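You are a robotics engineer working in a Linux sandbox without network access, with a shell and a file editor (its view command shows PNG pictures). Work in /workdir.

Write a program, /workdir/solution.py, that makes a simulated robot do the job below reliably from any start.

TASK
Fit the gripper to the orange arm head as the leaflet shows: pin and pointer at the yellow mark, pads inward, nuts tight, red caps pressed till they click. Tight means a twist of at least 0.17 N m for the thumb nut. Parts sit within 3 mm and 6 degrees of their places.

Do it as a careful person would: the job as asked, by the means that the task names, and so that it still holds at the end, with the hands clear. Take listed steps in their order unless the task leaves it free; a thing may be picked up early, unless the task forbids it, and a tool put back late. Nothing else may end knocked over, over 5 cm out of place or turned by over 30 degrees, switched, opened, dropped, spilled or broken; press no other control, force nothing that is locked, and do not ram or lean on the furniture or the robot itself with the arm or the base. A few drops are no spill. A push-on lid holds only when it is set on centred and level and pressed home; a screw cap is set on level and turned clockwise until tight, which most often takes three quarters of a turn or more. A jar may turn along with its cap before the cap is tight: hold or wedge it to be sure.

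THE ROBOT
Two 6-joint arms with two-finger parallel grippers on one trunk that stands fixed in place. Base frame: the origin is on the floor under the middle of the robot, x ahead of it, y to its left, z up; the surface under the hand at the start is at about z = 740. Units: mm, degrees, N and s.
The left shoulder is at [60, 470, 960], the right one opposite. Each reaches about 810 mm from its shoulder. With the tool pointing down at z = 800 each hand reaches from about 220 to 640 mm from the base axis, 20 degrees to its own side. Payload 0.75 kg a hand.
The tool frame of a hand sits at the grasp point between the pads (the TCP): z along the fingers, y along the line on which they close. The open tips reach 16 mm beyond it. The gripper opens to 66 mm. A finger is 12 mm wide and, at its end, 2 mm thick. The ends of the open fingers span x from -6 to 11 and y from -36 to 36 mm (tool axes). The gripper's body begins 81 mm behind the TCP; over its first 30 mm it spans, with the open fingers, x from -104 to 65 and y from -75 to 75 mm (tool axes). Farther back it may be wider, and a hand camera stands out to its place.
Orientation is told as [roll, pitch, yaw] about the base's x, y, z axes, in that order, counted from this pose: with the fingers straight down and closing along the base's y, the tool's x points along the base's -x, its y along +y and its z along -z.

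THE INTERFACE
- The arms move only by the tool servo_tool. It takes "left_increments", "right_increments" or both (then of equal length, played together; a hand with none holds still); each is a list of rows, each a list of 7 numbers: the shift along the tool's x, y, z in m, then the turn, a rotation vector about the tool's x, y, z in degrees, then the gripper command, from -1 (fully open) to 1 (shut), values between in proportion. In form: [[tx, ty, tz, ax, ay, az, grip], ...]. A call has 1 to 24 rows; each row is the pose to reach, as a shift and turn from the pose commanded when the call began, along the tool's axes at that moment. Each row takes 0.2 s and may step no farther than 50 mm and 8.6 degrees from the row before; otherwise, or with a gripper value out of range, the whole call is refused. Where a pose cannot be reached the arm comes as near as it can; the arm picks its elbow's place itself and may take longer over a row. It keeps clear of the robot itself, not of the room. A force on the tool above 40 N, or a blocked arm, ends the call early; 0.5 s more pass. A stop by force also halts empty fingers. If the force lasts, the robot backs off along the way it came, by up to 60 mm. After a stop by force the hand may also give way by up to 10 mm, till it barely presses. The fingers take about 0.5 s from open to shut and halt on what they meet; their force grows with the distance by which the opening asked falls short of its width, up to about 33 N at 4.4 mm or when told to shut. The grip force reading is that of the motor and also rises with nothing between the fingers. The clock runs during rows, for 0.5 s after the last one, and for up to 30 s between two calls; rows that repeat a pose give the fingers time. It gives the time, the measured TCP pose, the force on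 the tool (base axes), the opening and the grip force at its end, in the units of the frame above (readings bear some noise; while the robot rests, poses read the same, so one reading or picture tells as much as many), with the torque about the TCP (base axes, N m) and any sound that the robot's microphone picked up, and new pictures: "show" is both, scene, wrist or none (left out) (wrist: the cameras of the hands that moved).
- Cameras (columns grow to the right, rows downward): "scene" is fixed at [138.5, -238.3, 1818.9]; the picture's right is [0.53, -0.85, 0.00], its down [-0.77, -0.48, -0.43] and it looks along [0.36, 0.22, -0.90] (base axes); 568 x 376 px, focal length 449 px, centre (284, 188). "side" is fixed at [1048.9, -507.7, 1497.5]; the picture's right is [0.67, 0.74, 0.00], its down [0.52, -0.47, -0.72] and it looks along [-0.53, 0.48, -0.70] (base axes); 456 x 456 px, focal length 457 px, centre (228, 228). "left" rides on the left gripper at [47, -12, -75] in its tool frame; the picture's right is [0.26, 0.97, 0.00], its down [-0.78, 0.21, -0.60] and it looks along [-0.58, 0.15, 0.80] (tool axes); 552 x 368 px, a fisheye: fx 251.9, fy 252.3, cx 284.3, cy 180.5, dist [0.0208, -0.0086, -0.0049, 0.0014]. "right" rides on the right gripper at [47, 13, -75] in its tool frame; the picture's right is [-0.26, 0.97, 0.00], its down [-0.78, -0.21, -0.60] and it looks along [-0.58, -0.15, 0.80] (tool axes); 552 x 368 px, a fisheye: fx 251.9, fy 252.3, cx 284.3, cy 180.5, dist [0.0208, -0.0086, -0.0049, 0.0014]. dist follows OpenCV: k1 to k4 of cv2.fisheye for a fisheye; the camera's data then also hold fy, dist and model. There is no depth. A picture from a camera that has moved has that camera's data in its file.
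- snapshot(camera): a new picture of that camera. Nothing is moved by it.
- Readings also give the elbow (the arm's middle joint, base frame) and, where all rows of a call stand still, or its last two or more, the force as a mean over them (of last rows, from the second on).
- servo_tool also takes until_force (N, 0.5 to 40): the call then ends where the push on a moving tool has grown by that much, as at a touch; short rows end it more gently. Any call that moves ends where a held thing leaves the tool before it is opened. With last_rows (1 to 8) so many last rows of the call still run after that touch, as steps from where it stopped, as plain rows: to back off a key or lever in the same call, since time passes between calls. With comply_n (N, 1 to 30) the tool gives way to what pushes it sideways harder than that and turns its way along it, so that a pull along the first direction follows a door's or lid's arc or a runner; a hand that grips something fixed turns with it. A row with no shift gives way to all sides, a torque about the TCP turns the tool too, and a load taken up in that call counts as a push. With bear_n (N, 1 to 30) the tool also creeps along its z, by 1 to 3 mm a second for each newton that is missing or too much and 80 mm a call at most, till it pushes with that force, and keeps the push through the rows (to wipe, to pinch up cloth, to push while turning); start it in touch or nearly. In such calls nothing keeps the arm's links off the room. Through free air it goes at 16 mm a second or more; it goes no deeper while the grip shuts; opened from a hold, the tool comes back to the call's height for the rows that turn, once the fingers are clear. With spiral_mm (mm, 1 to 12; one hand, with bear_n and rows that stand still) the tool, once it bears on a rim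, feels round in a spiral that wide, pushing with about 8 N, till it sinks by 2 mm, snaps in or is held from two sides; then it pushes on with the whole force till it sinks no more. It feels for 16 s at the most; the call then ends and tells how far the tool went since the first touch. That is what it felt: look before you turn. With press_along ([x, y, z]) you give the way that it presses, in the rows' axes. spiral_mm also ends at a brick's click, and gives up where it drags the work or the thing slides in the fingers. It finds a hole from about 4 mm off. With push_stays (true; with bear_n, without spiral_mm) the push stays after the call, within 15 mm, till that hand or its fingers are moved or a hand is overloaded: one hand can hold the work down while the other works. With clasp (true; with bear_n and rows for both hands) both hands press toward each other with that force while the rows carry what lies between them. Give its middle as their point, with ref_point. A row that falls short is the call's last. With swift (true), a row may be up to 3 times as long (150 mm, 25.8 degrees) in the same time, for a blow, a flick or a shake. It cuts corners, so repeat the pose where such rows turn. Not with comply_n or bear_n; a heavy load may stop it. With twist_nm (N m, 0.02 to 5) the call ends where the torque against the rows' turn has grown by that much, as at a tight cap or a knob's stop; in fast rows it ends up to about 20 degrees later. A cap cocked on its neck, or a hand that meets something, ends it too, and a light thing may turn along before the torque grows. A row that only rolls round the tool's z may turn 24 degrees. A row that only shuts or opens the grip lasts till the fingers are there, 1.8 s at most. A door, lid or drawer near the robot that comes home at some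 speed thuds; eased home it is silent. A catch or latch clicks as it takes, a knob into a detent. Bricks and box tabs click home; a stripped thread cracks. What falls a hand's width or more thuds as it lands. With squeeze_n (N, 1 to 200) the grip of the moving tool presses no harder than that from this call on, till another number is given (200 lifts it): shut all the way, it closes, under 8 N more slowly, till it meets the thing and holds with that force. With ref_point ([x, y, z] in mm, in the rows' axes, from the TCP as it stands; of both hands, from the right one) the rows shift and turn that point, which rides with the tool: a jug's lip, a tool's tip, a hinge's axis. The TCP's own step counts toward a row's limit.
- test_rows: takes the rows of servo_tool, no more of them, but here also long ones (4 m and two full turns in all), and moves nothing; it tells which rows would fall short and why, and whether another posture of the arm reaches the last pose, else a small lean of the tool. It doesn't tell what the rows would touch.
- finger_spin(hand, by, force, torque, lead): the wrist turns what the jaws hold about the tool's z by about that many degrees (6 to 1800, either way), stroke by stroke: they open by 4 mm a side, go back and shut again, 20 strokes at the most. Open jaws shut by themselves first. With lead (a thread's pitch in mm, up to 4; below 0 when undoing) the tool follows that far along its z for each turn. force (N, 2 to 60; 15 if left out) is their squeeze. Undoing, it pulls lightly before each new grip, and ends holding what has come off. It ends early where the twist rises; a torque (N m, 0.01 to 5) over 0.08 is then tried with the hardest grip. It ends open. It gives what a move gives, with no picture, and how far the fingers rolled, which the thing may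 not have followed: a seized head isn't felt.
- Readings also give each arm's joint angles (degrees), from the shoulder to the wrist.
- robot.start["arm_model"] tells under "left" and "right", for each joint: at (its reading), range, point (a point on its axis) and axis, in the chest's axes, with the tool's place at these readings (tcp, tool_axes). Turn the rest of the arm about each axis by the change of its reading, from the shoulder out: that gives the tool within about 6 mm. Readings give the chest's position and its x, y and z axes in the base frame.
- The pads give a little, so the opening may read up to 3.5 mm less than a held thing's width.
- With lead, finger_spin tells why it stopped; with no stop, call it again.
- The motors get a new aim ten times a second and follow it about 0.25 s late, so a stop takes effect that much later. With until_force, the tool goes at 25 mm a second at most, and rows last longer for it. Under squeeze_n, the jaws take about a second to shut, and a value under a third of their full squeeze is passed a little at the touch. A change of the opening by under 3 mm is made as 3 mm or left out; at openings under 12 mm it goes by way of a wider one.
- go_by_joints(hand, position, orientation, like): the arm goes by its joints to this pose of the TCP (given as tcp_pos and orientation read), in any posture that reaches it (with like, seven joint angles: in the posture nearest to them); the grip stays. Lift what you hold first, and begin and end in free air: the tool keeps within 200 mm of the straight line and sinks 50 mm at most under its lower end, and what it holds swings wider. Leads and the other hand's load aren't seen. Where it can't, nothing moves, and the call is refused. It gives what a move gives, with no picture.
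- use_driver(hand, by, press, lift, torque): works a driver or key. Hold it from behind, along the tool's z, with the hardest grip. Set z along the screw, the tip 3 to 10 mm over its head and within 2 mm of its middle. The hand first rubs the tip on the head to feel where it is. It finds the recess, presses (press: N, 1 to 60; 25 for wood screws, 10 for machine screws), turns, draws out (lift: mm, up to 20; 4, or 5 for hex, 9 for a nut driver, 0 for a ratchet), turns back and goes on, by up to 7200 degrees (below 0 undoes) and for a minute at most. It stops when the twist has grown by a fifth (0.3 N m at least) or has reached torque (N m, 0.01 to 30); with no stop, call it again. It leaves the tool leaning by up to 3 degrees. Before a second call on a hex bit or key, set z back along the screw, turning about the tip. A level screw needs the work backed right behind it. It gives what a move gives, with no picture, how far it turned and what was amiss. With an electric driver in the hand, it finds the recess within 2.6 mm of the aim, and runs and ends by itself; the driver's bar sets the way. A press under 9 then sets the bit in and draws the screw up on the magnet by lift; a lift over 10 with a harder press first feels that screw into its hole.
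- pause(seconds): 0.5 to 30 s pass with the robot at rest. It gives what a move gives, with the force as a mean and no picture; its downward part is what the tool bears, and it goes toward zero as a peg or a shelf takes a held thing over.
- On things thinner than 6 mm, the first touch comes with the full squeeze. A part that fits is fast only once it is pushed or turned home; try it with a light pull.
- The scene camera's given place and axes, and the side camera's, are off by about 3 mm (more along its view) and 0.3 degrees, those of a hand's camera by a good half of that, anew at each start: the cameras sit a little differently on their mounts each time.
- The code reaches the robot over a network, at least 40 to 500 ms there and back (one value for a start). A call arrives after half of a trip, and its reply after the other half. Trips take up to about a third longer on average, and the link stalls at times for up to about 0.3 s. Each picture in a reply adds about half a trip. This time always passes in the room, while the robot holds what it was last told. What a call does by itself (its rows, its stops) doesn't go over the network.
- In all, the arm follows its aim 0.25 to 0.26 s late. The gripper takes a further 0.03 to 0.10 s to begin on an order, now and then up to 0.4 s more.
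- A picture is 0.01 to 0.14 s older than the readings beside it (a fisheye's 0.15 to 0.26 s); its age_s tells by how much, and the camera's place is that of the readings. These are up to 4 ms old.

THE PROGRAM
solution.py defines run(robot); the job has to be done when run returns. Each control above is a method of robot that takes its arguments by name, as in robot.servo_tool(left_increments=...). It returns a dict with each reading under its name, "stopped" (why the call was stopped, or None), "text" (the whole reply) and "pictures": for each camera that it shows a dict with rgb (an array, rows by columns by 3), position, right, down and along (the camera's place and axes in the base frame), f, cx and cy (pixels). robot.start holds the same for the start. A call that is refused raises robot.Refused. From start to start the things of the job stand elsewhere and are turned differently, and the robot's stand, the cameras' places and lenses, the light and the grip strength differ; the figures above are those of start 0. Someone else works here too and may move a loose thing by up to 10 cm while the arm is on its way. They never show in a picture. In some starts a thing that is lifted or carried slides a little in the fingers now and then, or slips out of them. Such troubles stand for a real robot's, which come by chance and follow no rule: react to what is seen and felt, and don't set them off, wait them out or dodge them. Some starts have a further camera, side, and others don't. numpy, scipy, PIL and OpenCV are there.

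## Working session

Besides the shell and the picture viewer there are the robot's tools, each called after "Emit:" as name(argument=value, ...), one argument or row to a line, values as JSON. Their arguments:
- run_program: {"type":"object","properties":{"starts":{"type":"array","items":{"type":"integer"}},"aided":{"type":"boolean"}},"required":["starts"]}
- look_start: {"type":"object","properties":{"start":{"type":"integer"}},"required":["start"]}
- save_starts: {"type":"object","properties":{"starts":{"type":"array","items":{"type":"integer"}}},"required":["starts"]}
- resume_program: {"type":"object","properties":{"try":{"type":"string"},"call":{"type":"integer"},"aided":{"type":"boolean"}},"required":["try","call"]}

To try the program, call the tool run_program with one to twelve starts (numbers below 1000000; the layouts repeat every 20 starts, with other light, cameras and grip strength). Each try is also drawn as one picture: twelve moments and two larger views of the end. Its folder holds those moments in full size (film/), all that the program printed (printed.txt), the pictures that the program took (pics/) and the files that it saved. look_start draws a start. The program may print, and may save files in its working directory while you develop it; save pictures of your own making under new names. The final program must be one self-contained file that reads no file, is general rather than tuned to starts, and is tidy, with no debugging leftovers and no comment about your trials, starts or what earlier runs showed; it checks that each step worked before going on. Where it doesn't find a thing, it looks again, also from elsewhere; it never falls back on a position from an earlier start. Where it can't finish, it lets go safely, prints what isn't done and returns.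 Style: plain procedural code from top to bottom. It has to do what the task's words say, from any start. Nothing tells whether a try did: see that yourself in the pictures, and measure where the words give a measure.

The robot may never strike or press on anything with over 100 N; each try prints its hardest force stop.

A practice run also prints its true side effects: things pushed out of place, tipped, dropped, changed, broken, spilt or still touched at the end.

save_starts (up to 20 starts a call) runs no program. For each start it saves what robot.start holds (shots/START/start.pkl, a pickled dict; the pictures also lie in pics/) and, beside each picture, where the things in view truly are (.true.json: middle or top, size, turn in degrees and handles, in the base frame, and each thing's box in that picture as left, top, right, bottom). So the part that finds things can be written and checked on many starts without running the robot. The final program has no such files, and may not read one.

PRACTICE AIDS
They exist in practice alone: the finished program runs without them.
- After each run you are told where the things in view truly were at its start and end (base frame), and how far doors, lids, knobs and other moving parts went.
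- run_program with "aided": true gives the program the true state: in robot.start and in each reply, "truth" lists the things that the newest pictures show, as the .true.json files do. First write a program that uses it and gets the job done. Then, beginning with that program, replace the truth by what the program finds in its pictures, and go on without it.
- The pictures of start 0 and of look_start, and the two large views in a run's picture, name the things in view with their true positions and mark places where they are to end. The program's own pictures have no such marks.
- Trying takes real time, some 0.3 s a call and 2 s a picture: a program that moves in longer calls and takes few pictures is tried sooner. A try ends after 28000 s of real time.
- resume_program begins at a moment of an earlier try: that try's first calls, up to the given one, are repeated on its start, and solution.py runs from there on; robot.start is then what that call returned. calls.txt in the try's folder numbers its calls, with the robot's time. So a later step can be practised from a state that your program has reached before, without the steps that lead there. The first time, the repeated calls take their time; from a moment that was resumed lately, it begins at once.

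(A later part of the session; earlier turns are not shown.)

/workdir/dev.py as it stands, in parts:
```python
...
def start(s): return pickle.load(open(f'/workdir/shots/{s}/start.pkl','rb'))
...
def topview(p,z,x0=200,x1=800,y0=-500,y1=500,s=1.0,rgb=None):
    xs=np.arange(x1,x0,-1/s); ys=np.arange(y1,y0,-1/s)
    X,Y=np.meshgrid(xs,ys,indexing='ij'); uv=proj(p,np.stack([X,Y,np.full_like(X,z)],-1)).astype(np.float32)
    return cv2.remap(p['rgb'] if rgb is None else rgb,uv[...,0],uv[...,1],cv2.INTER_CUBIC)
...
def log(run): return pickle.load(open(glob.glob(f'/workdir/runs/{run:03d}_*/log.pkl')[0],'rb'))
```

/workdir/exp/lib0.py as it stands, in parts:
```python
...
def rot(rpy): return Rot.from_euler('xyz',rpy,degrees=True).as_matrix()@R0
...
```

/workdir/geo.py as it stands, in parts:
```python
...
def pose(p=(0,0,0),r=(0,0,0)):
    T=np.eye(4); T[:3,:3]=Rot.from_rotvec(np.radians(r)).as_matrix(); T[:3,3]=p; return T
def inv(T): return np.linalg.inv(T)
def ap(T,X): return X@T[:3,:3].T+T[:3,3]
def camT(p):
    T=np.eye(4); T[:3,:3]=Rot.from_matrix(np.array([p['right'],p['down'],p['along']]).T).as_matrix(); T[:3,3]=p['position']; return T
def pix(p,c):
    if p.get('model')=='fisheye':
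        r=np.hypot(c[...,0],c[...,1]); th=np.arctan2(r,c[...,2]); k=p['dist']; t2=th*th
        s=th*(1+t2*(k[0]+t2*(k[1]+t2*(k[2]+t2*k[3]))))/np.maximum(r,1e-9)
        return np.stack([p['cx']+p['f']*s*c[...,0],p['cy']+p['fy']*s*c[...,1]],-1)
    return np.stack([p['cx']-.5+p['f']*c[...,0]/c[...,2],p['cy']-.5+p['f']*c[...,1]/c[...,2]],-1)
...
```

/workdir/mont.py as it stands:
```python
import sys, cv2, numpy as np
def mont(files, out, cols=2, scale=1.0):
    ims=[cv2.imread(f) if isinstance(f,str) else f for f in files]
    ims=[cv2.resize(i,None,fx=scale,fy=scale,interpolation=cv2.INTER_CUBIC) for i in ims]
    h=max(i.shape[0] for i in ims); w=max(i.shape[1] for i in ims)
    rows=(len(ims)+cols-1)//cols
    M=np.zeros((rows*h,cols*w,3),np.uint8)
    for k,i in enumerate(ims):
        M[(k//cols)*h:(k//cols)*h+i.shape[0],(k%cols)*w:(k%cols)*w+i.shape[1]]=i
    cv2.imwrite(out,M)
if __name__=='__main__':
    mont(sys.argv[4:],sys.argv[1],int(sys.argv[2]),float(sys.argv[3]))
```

View /workdir/view/a.png

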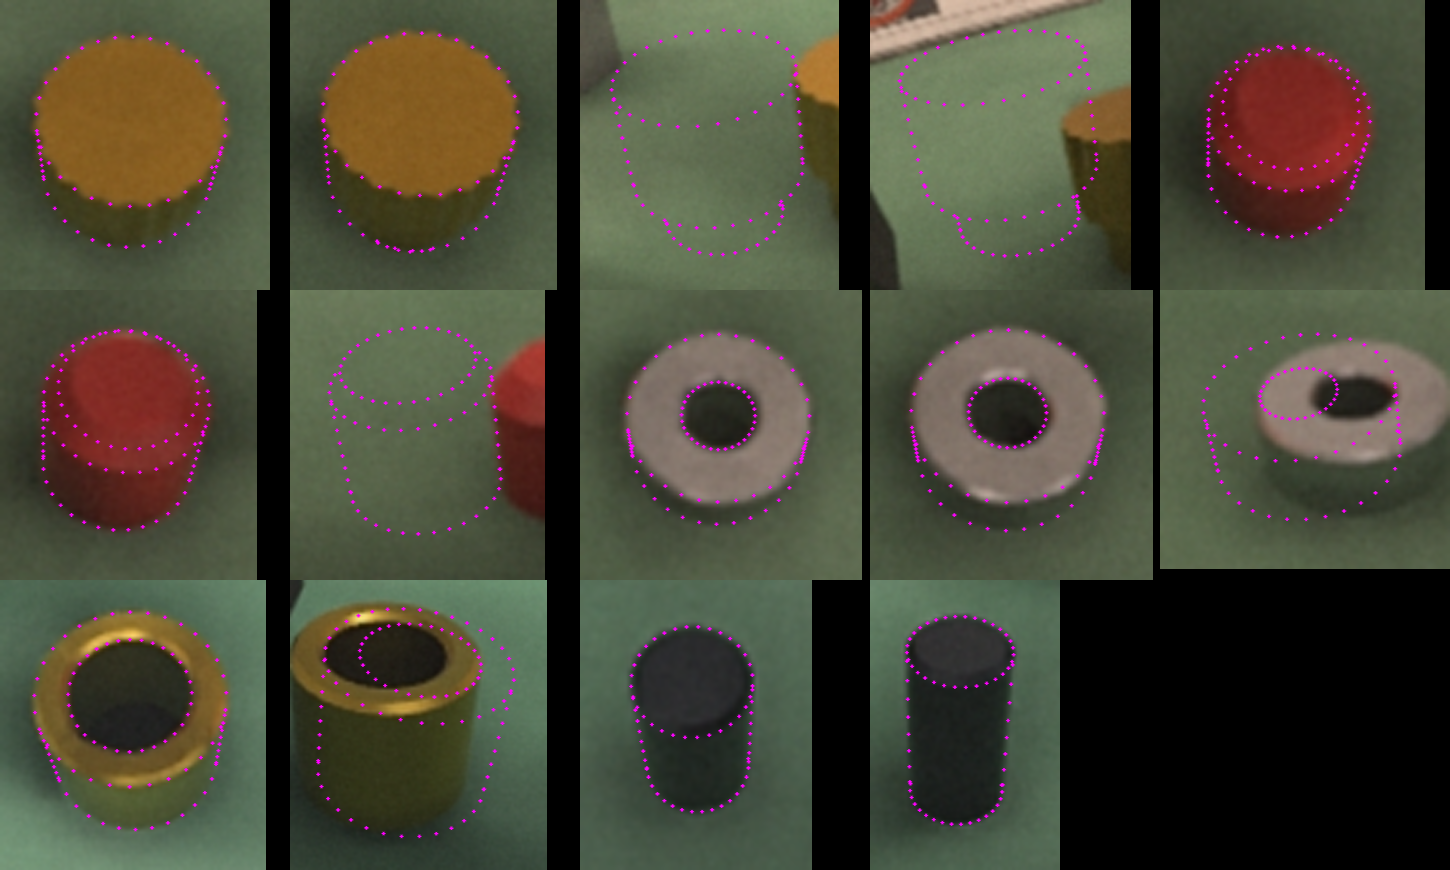

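Emit:
run_program(
  starts=[5],
  aided=true,
)

```text
start 5: the program ran to its end; ended at 115 s after 78 calls; force stops 0; side effects: none; picture: runs/006_start5/film.png
truly, at the start (base frame, mm): centring ring middle [315.0, 367.0, 752.0], turned 114.0 degrees; index pin middle [257.0, 107.0, 752.0], turned 90.0 degrees; adaptor plate middle [485.0, 360.0, 746.0], turned -78.0 degrees; gripper body middle [696.0, 226.0, 774.0], turned 107.0 degrees; thick washer middle [295.0, -47.0, 744.0], turned -173.0 degrees; gripper finger middle [413.0, -146.0, 767.0], turned -11.0 degrees; thick washer middle [342.0, -161.0, 744.0], turned -170.0 degrees; gripper finger middle [281.0, -107.0, 767.0], turned 148.0 degrees; thumb nut middle [292.0, 52.0, 752.0], turned 19.0 degrees; lock cap middle [493.0, -87.0, 748.0], turned -23.0 degrees; thumb nut middle [383.0, -234.0, 752.0], turned -101.0 degrees; lock cap middle [482.0, -149.0, 748.0], turned 173.0 degrees; leaflet middle [722.0, -199.0, 873.0], turned -104.0 degrees
truly, at the end (base frame, mm): centring ring middle [315.0, 367.0, 752.0], turned 114.0 degrees; index pin middle [257.0, 107.0, 752.0], turned 90.0 degrees; adaptor plate middle [485.0, 360.0, 746.0], turned -78.0 degrees; gripper body middle [696.0, 226.0, 774.0], turned 107.0 degrees; thick washer middle [295.0, -47.0, 744.0], turned -173.0 degrees; gripper finger middle [413.0, -146.0, 767.0], turned -11.0 degrees; thick washer middle [342.0, -161.0, 744.0], turned -170.0 degrees; gripper finger middle [281.0, -107.0, 767.0], turned 148.0 degrees; thumb nut middle [292.0, 52.0, 752.0], turned 19.0 degrees; lock cap middle [493.0, -87.0, 748.0], turned -23.0 degrees; thumb nut middle [383.0, -234.0, 752.0], turned -101.0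 degrees; lock cap middle [482.0, -149.0, 748.0], turned 173.0 degrees; leaflet middle [722.0, -199.0, 873.0], turned -104.0 degrees
-1 66.0 66.0 0.1
-0.6 52.8 52.8 0.0
-0.3 43.2 43.2 0.0
0 32.8 32.8 0.0
0.3 23.2 23.2 0.0
0.6 12.8 12.8 0.1
1 0.0 0.0 25.9
e [-0.12 -0.35 -0.    0.11 -0.2   0.09] cz 771 p [338.2 250.8 768.8] F [-0.7, -0.2, 2.7] [0.05, 0.01, -0.05]
e [-0.12 -0.29 -0.06  0.09 -0.07  0.11] cz 767 p [338.3 250.6 765. ] F [1.1, -0.3, 1.7] [0.09, 0.02, 0.0]
e [-0.09 -0.3  -0.08 -0.02 -0.12  0.22] cz 763 p [338.  250.8 760.9] F [0.2, -0.2, 2.1] [0.06, 0.02, -0.07]
e [-0.11 -0.41 -0.08  0.12 -0.07  0.09] cz 759 p [337.9 251.1 756.2] F [1.0, 0.0, 3.9] [0.04, 0.07, -0.08]
e [-0.09  0.22 -0.09  0.12 -0.69  0.12] cz 755 p [338.  251.2 756.1] F [-1.8, 1.7, 11.7] [0.12, 0.23, -0.06]
e [-0.03  0.85 -0.14 -0.02 -1.22  0.28] cz 751 p [338.1 251.2 755.9] F [-4.5, 4.7, 23.4] [0.19, 0.42, -0.09]
e [-0.04  1.52 -0.23  0.09 -1.72  0.18] cz 747 p [338.2 251.3 755.8] F [-8.7, 7.4, 34.2] [0.22, 0.51, -0.12]
e [-0.17 -0.54 -0.2  -0.04 -0.17 -0.11] cz 771 p [556.  240.  764.5] F [-0.3, 0.1, 2.3] [0.04, 0.08, 0.01]
e [-0.17 -0.48 -0.33 -0.05  0.02 -0.1 ] cz 767 p [555.8 240.1 760.6] F [0.4, -0.3, 1.4] [0.0, 0.06, 0.0]
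e [-0.16 -0.02 -0.43 -0.07 -0.14 -0.07] cz 763 p [556.2 240.  760.2] F [-3.0, 0.4, 7.2] [0.07, 0.18, 0.0]
e [-0.13  0.49 -0.43 -0.09 -0.65 -0.02] cz 759 p [556.5 240.1 760.2] F [-10.3, 4.7, 15.6] [0.16, 0.32, -0.03]
e [-0.12  0.97 -0.58 -0.12 -0.69  0.01] cz 755 p [557.1 239.9 760. ] F [-13.2, 6.4, 20.6] [0.18, 0.4, 0.0]
e [-0.11  1.47 -0.71 -0.13 -0.86  0.03] cz 751 p [557.5 239.8 759.8] F [-18.8, 8.2, 26.0] [0.22, 0.52, -0.02]
```

```bash
cd /workdir; python -c "
from dev import *
L=log(6)
print([(i,l['cam'],l['tag']) for i,l in enumerate(L)])
mont([L[i]['pic']['rgb'][::-1,::-1,::-1] for i in (14,16,18,20,22,24)],'view/a.png',3,1.1)
mont([L[i]['pic']['rgb'][::-1,::-1,::-1] for i in (0,4,8,10,12,13)],'view/b.png',3,.9)
"
```

```text
[(0, 'left', 'g'), (1, 'right', 'g'), (2, 'left', 'g'), (3, 'right', 'g'), (4, 'left', 'g'), (5, 'right', 'g'), (6, 'left', 'g'), (7, 'right', 'g'), (8, 'left', 'g'), (9, 'right', 'g'), (10, 'left', 'g'), (11, 'right', 'g'), (12, 'left', 'g'), (13, 'right', 'g'), (14, 'right', 'other'), (15, 'side', 'other'), (16, 'right', 'other'), (17, 'side', 'other'), (18, 'right', 'other'), (19, 'side', 'other'), (20, 'right', 'other'), (21, 'side', 'other'), (22, 'right', 'other'), (23, 'side', 'other'), (24, 'right', 'other')]
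```

View /workdir/view/a.png

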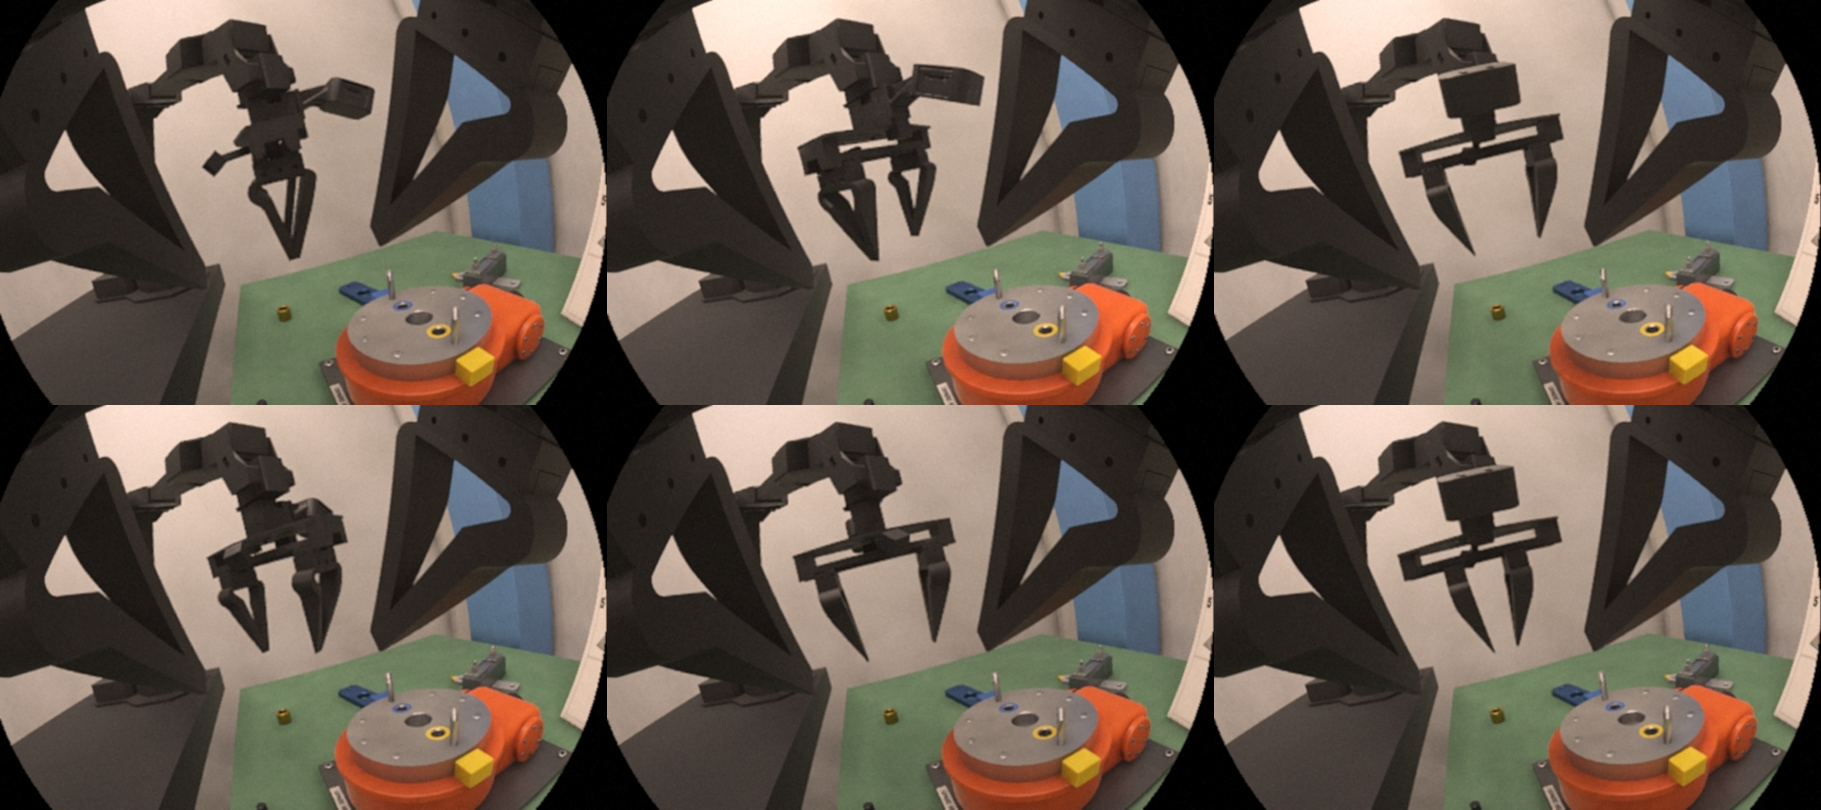

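View /workdir/view/b.png

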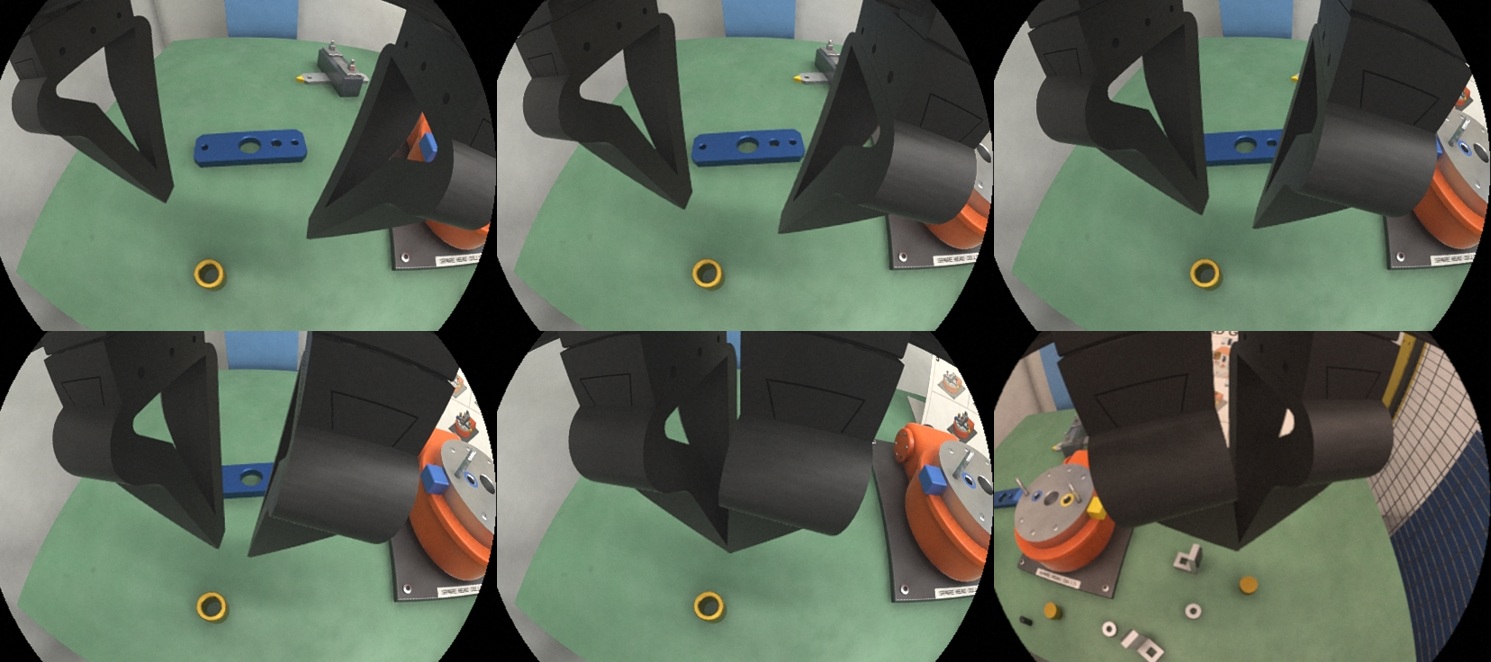

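```bash
cd /workdir; cat > g9.py <<'E'
exec(open('exp/lib0.py').read())
from geo import *
from dev import log,mont
from scipy.optimize import minimize
L=log(6)
def TT(p,R): T=np.eye(4); T[:3,:3]=R; T[:3,3]=p; return T
def tool(l,h): r=l['read']; return TT(r[h+'_tcp_pos'],rot(r[h+'_orientation']))
Z=[16,0,-20,-38,-50,-65]
x0=np.array([[-4,4,2],[-7,10,8],[-10,18,14],[-14,27,18],[-14,30,18],[-14,18,18]],float)
def secs(x,w,s):
    return [np.array([[a,s*w/2,z],[b,s*w/2,z],[b,s*(w/2+t),z],[a,s*(w/2+t),z]]) for (a,b,t),z in zip(x,Z)]
def mask(p,T,x,w,k=1):
    m=np.zeros((368*k,552*k),np.uint8)
    for s in (1,-1):
        S_=secs(x,w,s)
        for a,b in zip(S_,S_[1:]):
            uv=(pix(p,ap(T,np.r_[a,b,(a+b)/2]))+.5)*k-.5; cv2.fillConvexPoly(m,cv2.convexHull((uv*16).astype(np.int32)),255,cv2.LINE_AA,4)
    return m
D=[]
for i in (0,2,4,6,8,10,1,3,5,7,9,11):
    l=L[i]; h=l['cam']; im=l['pic']['rgb'].astype(int); d=((im.max(2)<(85 if h=='left' else 75))&(im.max(2)-im.min(2)<28)).astype(np.uint8)
    c=cv2.findContours(cv2.morphologyEx(d,cv2.MORPH_OPEN,np.ones((2,2))),cv2.RETR_CCOMP,cv2.CHAIN_APPROX_NONE); f=d.copy()
    for q,hh in zip(c[0],c[1][0]):
        if hh[3]>=0 and cv2.contourArea(q)<9000: cv2.fillPoly(f,[q],1)
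    W=np.zeros((368,552),np.float32); W[70:300,90:478]=1
    D.append((l['pic'],inv(camT(l['pic']))@tool(l,h),l['read'][h+'_grip_width'],f.astype(np.float32),W,h))
def res(v):
    x=v[:18].reshape(6,3); r=[]
    for p,T,w,f,W,h in D:
        o=v[18:24] if h=='left' else v[24:30]
        m=mask(p,T@pose(o[:3],o[3:]),x,w)/255.; r.append(cv2.resize((m-f)*W,(138,92),interpolation=cv2.INTER_AREA).ravel())
    return np.r_[np.concatenate(r),(v[:18]-x0.ravel())*.15,v[18:]*np.tile([1,1,1,6,6,6],2)]
v=np.r_[x0.ravel(),np.zeros(12)]
for it in range(14):
    r=res(v); J=np.array([(res(v+e*.4)-res(v-e*.4))/.8 for e in np.eye(30)]).T; w=1/(1+(r/.4)**2); w[-30:]=1; v-=np.linalg.solve(J.T@(w[:,None]*J)+np.eye(30)*.1,J.T@(w*r))
print(np.c_[Z,v[:18].reshape(6,3)],v[18:])
O=[]
for p,T,w,f,W,h in [D[i] for i in (0,3,5,6,9,10)]:
    o=v[18:24] if h=='left' else v[24:30]; m=mask(p,T@pose(o[:3],o[3:]),v[:18].reshape(6,3),w)>127; im=p['rgb'][...,::-1].copy(); im[m^cv2.erode(m.astype(np.uint8),np.ones((3,3))).astype(bool)]=(255,0,255); O.append(im[::-1,::-1])
mont(O,'view/a.png',3,1)
O=[]
for i in (14,18,22):
    l=L[i]; T=inv(camT(l['pic']))@tool(l,'left'); O.append(cv2.resize(l['pic']['rgb'][::-1,::-1,::-1][0:260,150:370],None,fx=2.6,fy=2.6,interpolation=cv2.INTER_CUBIC)); print(T[:3,3])
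mont(O,'view/b.png',3,1)
E
python g9.py
```

```text
[[ 16.     1.7    9.23   1.58]
 [  0.    -1.22  13.38   5.77]
 [-20.    -4.19  17.42  14.74]
 [-38.    -6.8   21.32  21.88]
 [-50.    -9.02  30.48  19.67]
 [-65.   -12.68  16.24  20.13]] [ 0.07 -0.97 -0.25 -0.39  0.02 -0.04 -0.1   1.23 -1.35  0.26 -0.01  0.25]
[ 15.92 -54.24 271.65]
[ 15.67 -52.39 270.54]
[ 15.62 -50.92 270.59]
```

View /workdir/view/a.png

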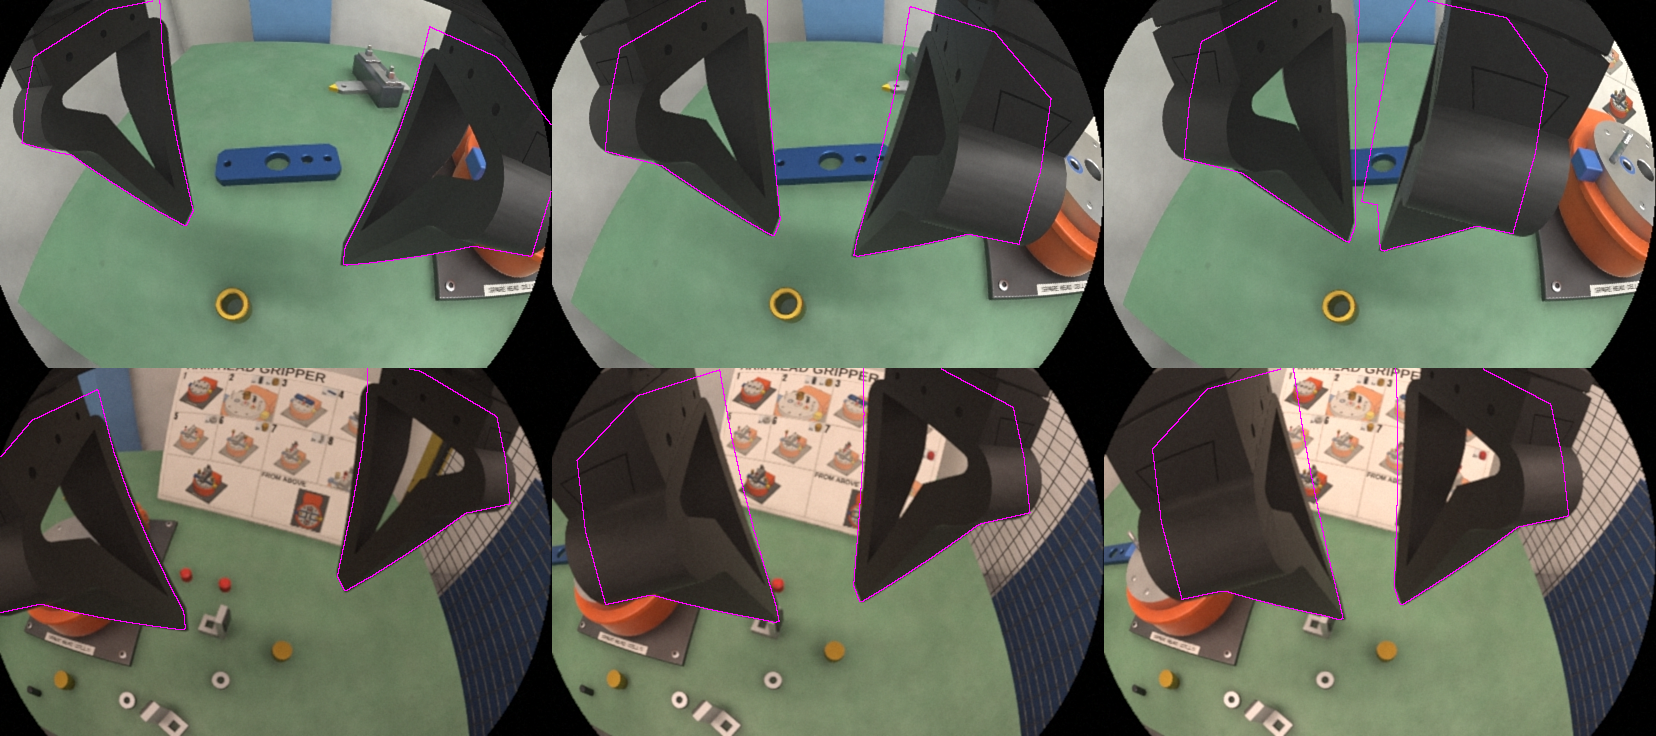

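View /workdir/view/b.png

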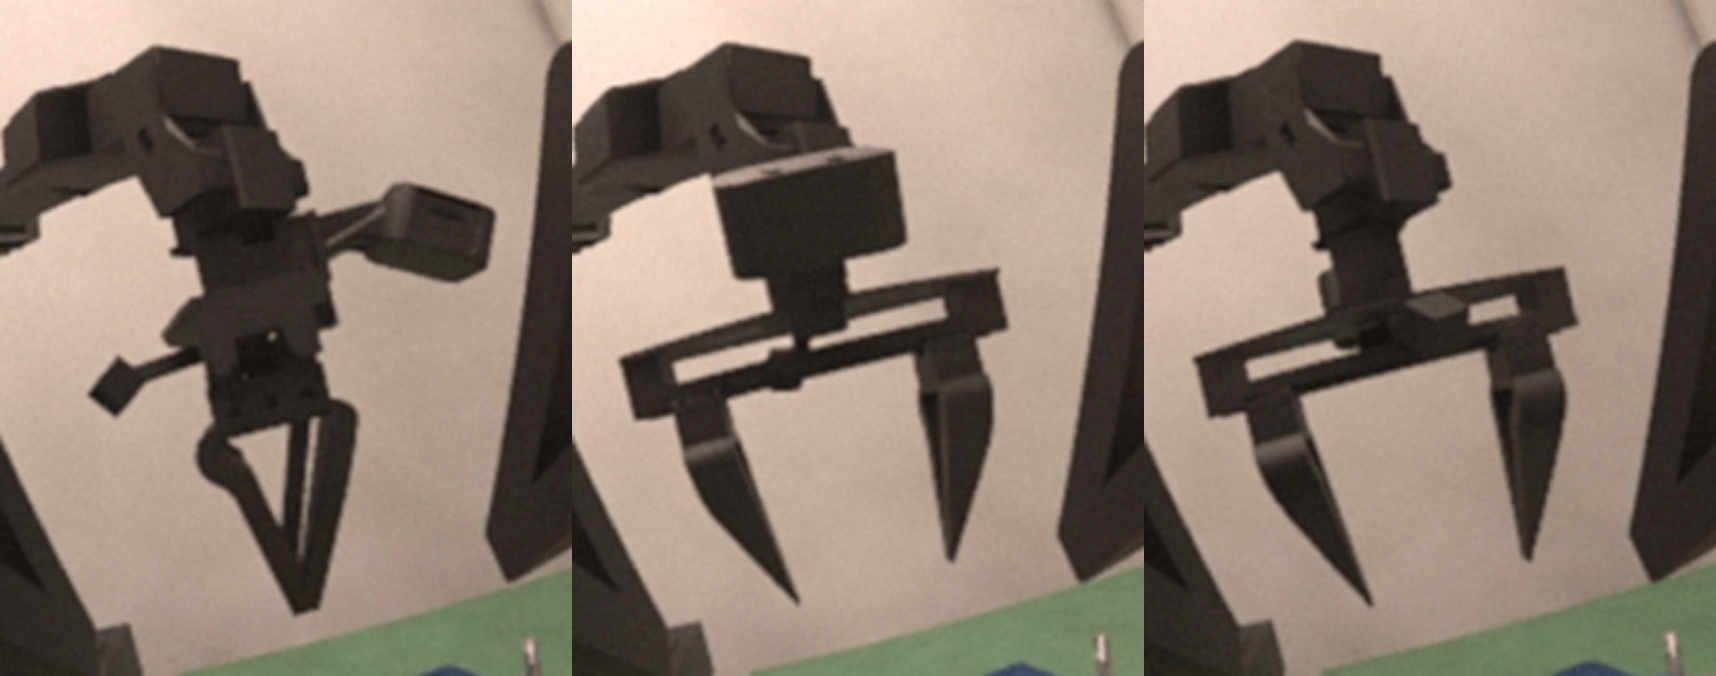

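```bash
cd /workdir; python - <<'E'
s=open('g9.py').read()
s=s.replace("x0=np.array([[-4,4,2],[-7,10,8],[-10,18,14],[-14,27,18],[-14,30,18],[-14,18,18]],float)","x0=np.array([[0,9,2],[-4,13,6],[-9,18,15],[-14,22,22],[-17,30,23],[-17,16,23]],float); EX=[16,.08]")
s=s.replace("return [np.array([[a,s*w/2,z],[b,s*w/2,z],[b,s*(w/2+t),z],[a,s*(w/2+t),z]]) for (a,b,t),z in zip(x,Z)]","return [np.array([[a,s*(w/2+(16-z)*EX[1]),z],[b,s*(w/2+(16-z)*EX[1]),z],[b,s*(w/2+t),z],[a,s*(w/2+t),z]]) for (a,b,t),z in zip(x,[EX[0]]+Z[1:])]")
s=s.replace("def res(v):\n","""for i in (14,16,18,20,22,24):
    l=L[i]; im=l['pic']['rgb'].astype(int); d=((im.max(2)<110)&(im.max(2)-im.min(2)<40)).astype(np.uint8)
    c=cv2.findContours(d,cv2.RETR_CCOMP,cv2.CHAIN_APPROX_NONE); f=d.copy()
    for q,hh in zip(c[0],c[1][0]):
        if hh[3]>=0 and cv2.contourArea(q)<900: cv2.fillPoly(f,[q],1)
    W=np.zeros((368,552),np.float32); W[125:215,235:345]=1; T=inv(camT(l['pic']))@tool(l,'left'); w=l['read']['left_grip_width']
    m=mask(l['pic'],T,x0,w)/255.; best=min((np.abs(np.roll(m,(a,b),(0,1))-f)[125:205,235:345].sum(),a,b) for a in range(-20,21) for b in range(-25,26))
    T=pose((best[2]*1.07,best[1]*1.07,0))@T; print(best)
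    W=cv2.dilate((mask(l['pic'],T,x0,w)>0).astype(np.uint8),np.ones((11,11))).astype(np.float32); W[200:]=0
    D.append((l['pic'],T,w,f.astype(np.float32),W*2,32+(i-14)//2*6))
def off(v,h): return v[18:24] if h=='left' else v[24:30] if h=='right' else v[h:h+6]
def res(v):
    EX[:]=16+v[30],.08+v[31]*.02
""")
s=s.replace("o=v[18:24] if h=='left' else v[24:30]","o=off(v,h)").replace("v[18:]*np.tile([1,1,1,6,6,6],2)]","v[18:30]*np.tile([1,1,1,6,6,6],2),v[30:]*.2]").replace("np.zeros(12)]","np.zeros(50)]").replace("np.eye(30)","np.eye(68)").replace("w[-30:]","w[-68:]").replace("range(14)","range(10)").replace("(0,3,5,6,9,10)","(0,5,10,12,14,16)")
s=s.replace("v[18:])","v[18:30],EX)")
open('g9.py','w').write(s)
E
time python g9.py
```

```text
(np.float64(362.84705882352944), 20, -16)
(np.float64(421.721568627451), 20, -13)
(np.float64(481.2705882352941), 19, -11)
(np.float64(513.3607843137255), 20, -13)
(np.float64(332.55294117647065), 20, -11)
(np.float64(455.24313725490197), 20, -11)
[[ 16.     0.63   9.93   0.58]
 [  0.    -5.05  12.86   7.12]
 [-20.   -12.52  16.62  16.95]
 [-38.   -19.62  20.1   24.9 ]
 [-50.   -26.03  29.99  25.06]
 [-65.   -17.22  15.88  26.  ]] [-0.25  0.06  1.09  0.03 -0.    0.21 -0.49  0.36 -0.03 -0.07  0.02  0.1 ] [np.float64(14.487731935628526), np.float64(0.11061309131027916)]
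[ 15.92 -54.24 271.65]
[ 15.67 -52.39 270.54]
[ 15.62 -50.92 270.59]
real	0m33.997s
user	0m31.687s
sys	0m2.042s
```

View /workdir/view/a.png

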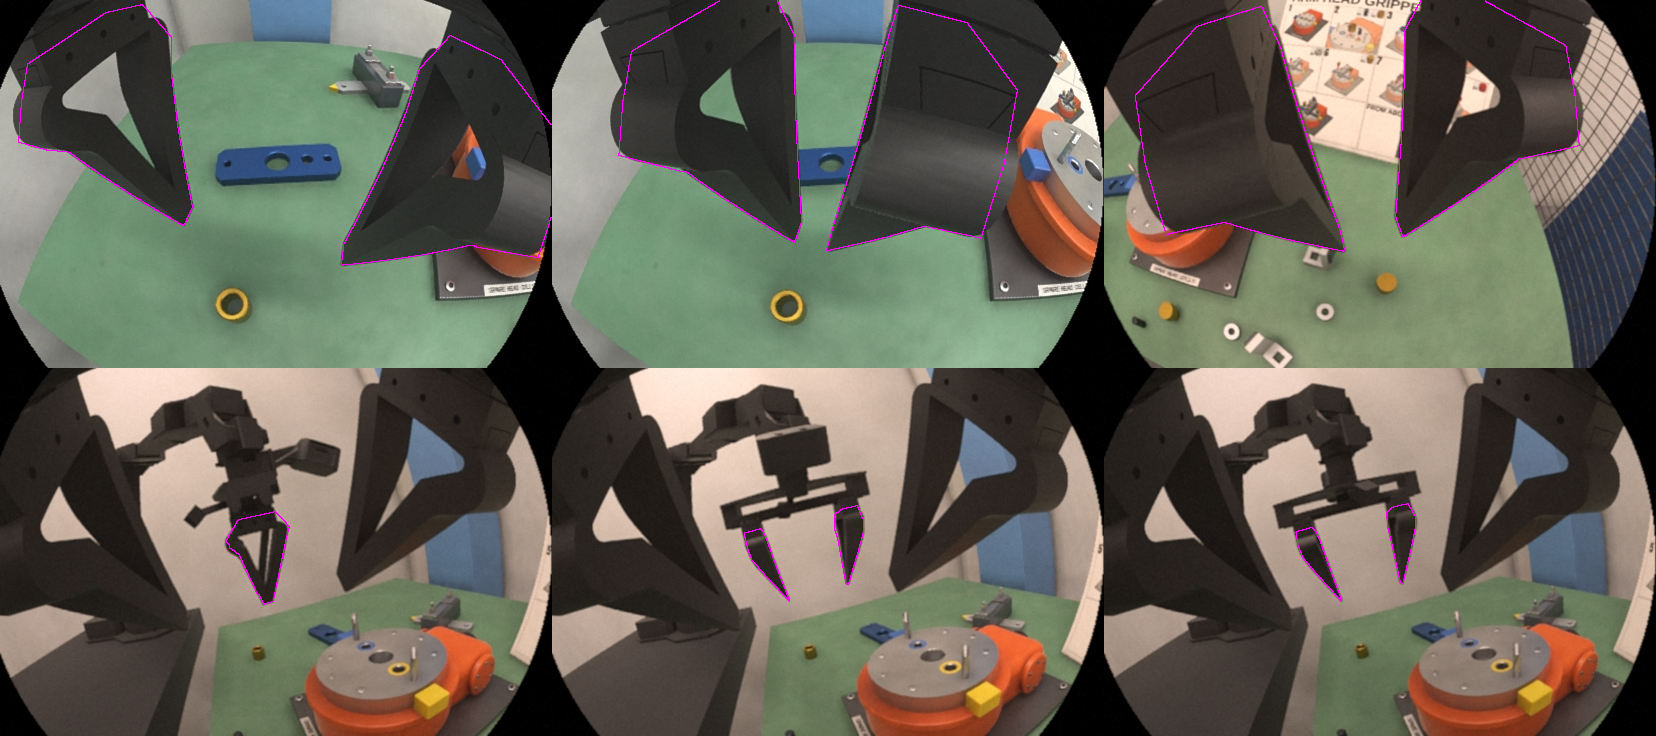

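```bash
cd /workdir; cat > c1.py <<'E'
from geo import *
from dev import *
import json
def ref(im):
    f=im.reshape(-1,3).astype(float)+6; g=(f[:,1]>1.1*f[:,0])&(f[:,1]>1.1*f[:,2])&(f[:,1]>50); return np.median(np.log(f[g]),0),g.mean()
PT={'centring ring':[(11.5,0,25),(-11.5,0,25),(0,11.5,25)],'index pin':[(0,0,15)],'adaptor plate':[(-35,0,12),(0,20,12)],'gripper body':[(14,0,42),(-50,0,8),(72,0,8)],'thick washer':[(8,0,9),(-8,0,9),(0,0,9)],'gripper finger':[(0,-11,55),(8,10,12)],'thumb nut':[(0,0,24)],'lock cap':[(0,0,17)]}
O=[]
for s in range(20):
    d=start(s); print(s,[(c,np.exp(ref(p['rgb'])[0]).round().astype(int).tolist()) for c,p in d['pictures'].items()],np.round(d['pictures']['scene']['position']))
    p=d['pictures']['scene']; O.append(topview(p,750,200,860,-540,540,.42)[...,::-1])
mont(O,'view/a.png',4)
E
python c1.py
```

```text
0 [('scene', [142, 183, 147]), ('right', [160, 195, 162]), ('left', [135, 169, 136]), ('side', [129, 156, 123])] [ 138. -238. 1819.]
1 [('scene', [100, 128, 104]), ('right', [125, 157, 123]), ('left', [125, 158, 125]), ('side', [113, 137, 109])] [ 290. -133. 1875.]
2 [('scene', [104, 145, 125]), ('right', [126, 172, 148]), ('left', [109, 148, 125]), ('side', [85, 120, 102])] [ 516.  -17. 1934.]
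3 [('scene', [116, 151, 129]), ('right', [141, 175, 143]), ('left', [112, 149, 124]), ('side', [104, 138, 114])] [ 986.  700. 1911.]
4 [('scene', [97, 135, 114]), ('right', [124, 162, 133]), ('left', [118, 165, 139]), ('side', [106, 139, 117])] [ 100. -115. 1864.]
5 [('scene', [102, 133, 108]), ('right', [118, 133, 101]), ('left', [128, 164, 132]), ('side', [91, 120, 97])] [ 218.   68. 1890.]
6 [('scene', [96, 130, 106]), ('right', [130, 156, 119]), ('left', [115, 146, 114]), ('side', [103, 131, 103])] [  68. -353. 2209.]
7 [('scene', [135, 170, 137]), ('right', [168, 211, 175]), ('left', [169, 211, 167]), ('side', [122, 153, 122])] [  87.  -51. 1891.]
8 [('scene', [128, 161, 129]), ('right', [144, 184, 152]), ('left', [134, 173, 139]), ('side', [113, 145, 118])] [ 271. -135. 1890.]
9 [('scene', [102, 133, 112]), ('right', [113, 138, 110]), ('left', [96, 123, 102]), ('side', [101, 143, 126])] [ 501.    2. 1881.]
10 [('scene', [122, 160, 134]), ('right', [128, 169, 137]), ('left', [117, 149, 118]), ('side', [91, 130, 110])] [ 820.  528. 1587.]
11 [('scene', [95, 125, 107]), ('right', [137, 181, 157]), ('left', [100, 137, 117]), ('side', [105, 135, 111])] [ 701.  -40. 2203.]
12 [('scene', [112, 141, 111]), ('right', [122, 149, 115]), ('left', [115, 146, 116]), ('side', [106, 136, 108])] [ 124.  -57. 1912.]
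13 [('scene', [107, 141, 119]), ('right', [138, 182, 152]), ('left', [114, 151, 126]), ('side', [100, 133, 111])] [ 294. -187. 1893.]
14 [('scene', [109, 154, 131]), ('right', [133, 180, 151]), ('left', [141, 181, 143]), ('side', [123, 166, 141])] [ 201. -280. 1862.]
15 [('scene', [144, 183, 156]), ('right', [157, 195, 159]), ('left', [118, 162, 139]), ('side', [108, 143, 121])] [ 678.  113. 1838.]
16 [('scene', [119, 147, 117]), ('right', [135, 167, 133]), ('left', [132, 167, 136]), ('side', [118, 153, 124])] [ 140.  176. 1890.]
17 [('scene', [94, 124, 99]), ('right', [127, 162, 130]), ('left', [113, 144, 113]), ('side', [106, 131, 106])] [ 105.  109. 2206.]
18 [('scene', [108, 137, 107]), ('right', [136, 175, 142]), ('left', [120, 151, 118]), ('side', [104, 133, 105])] [ 127.   28. 1884.]
19 [('scene', [102, 135, 111]), ('right', [123, 160, 135]), ('left', [101, 137, 111]), ('side', [102, 137, 115])] [ 161.  218. 1813.]
```

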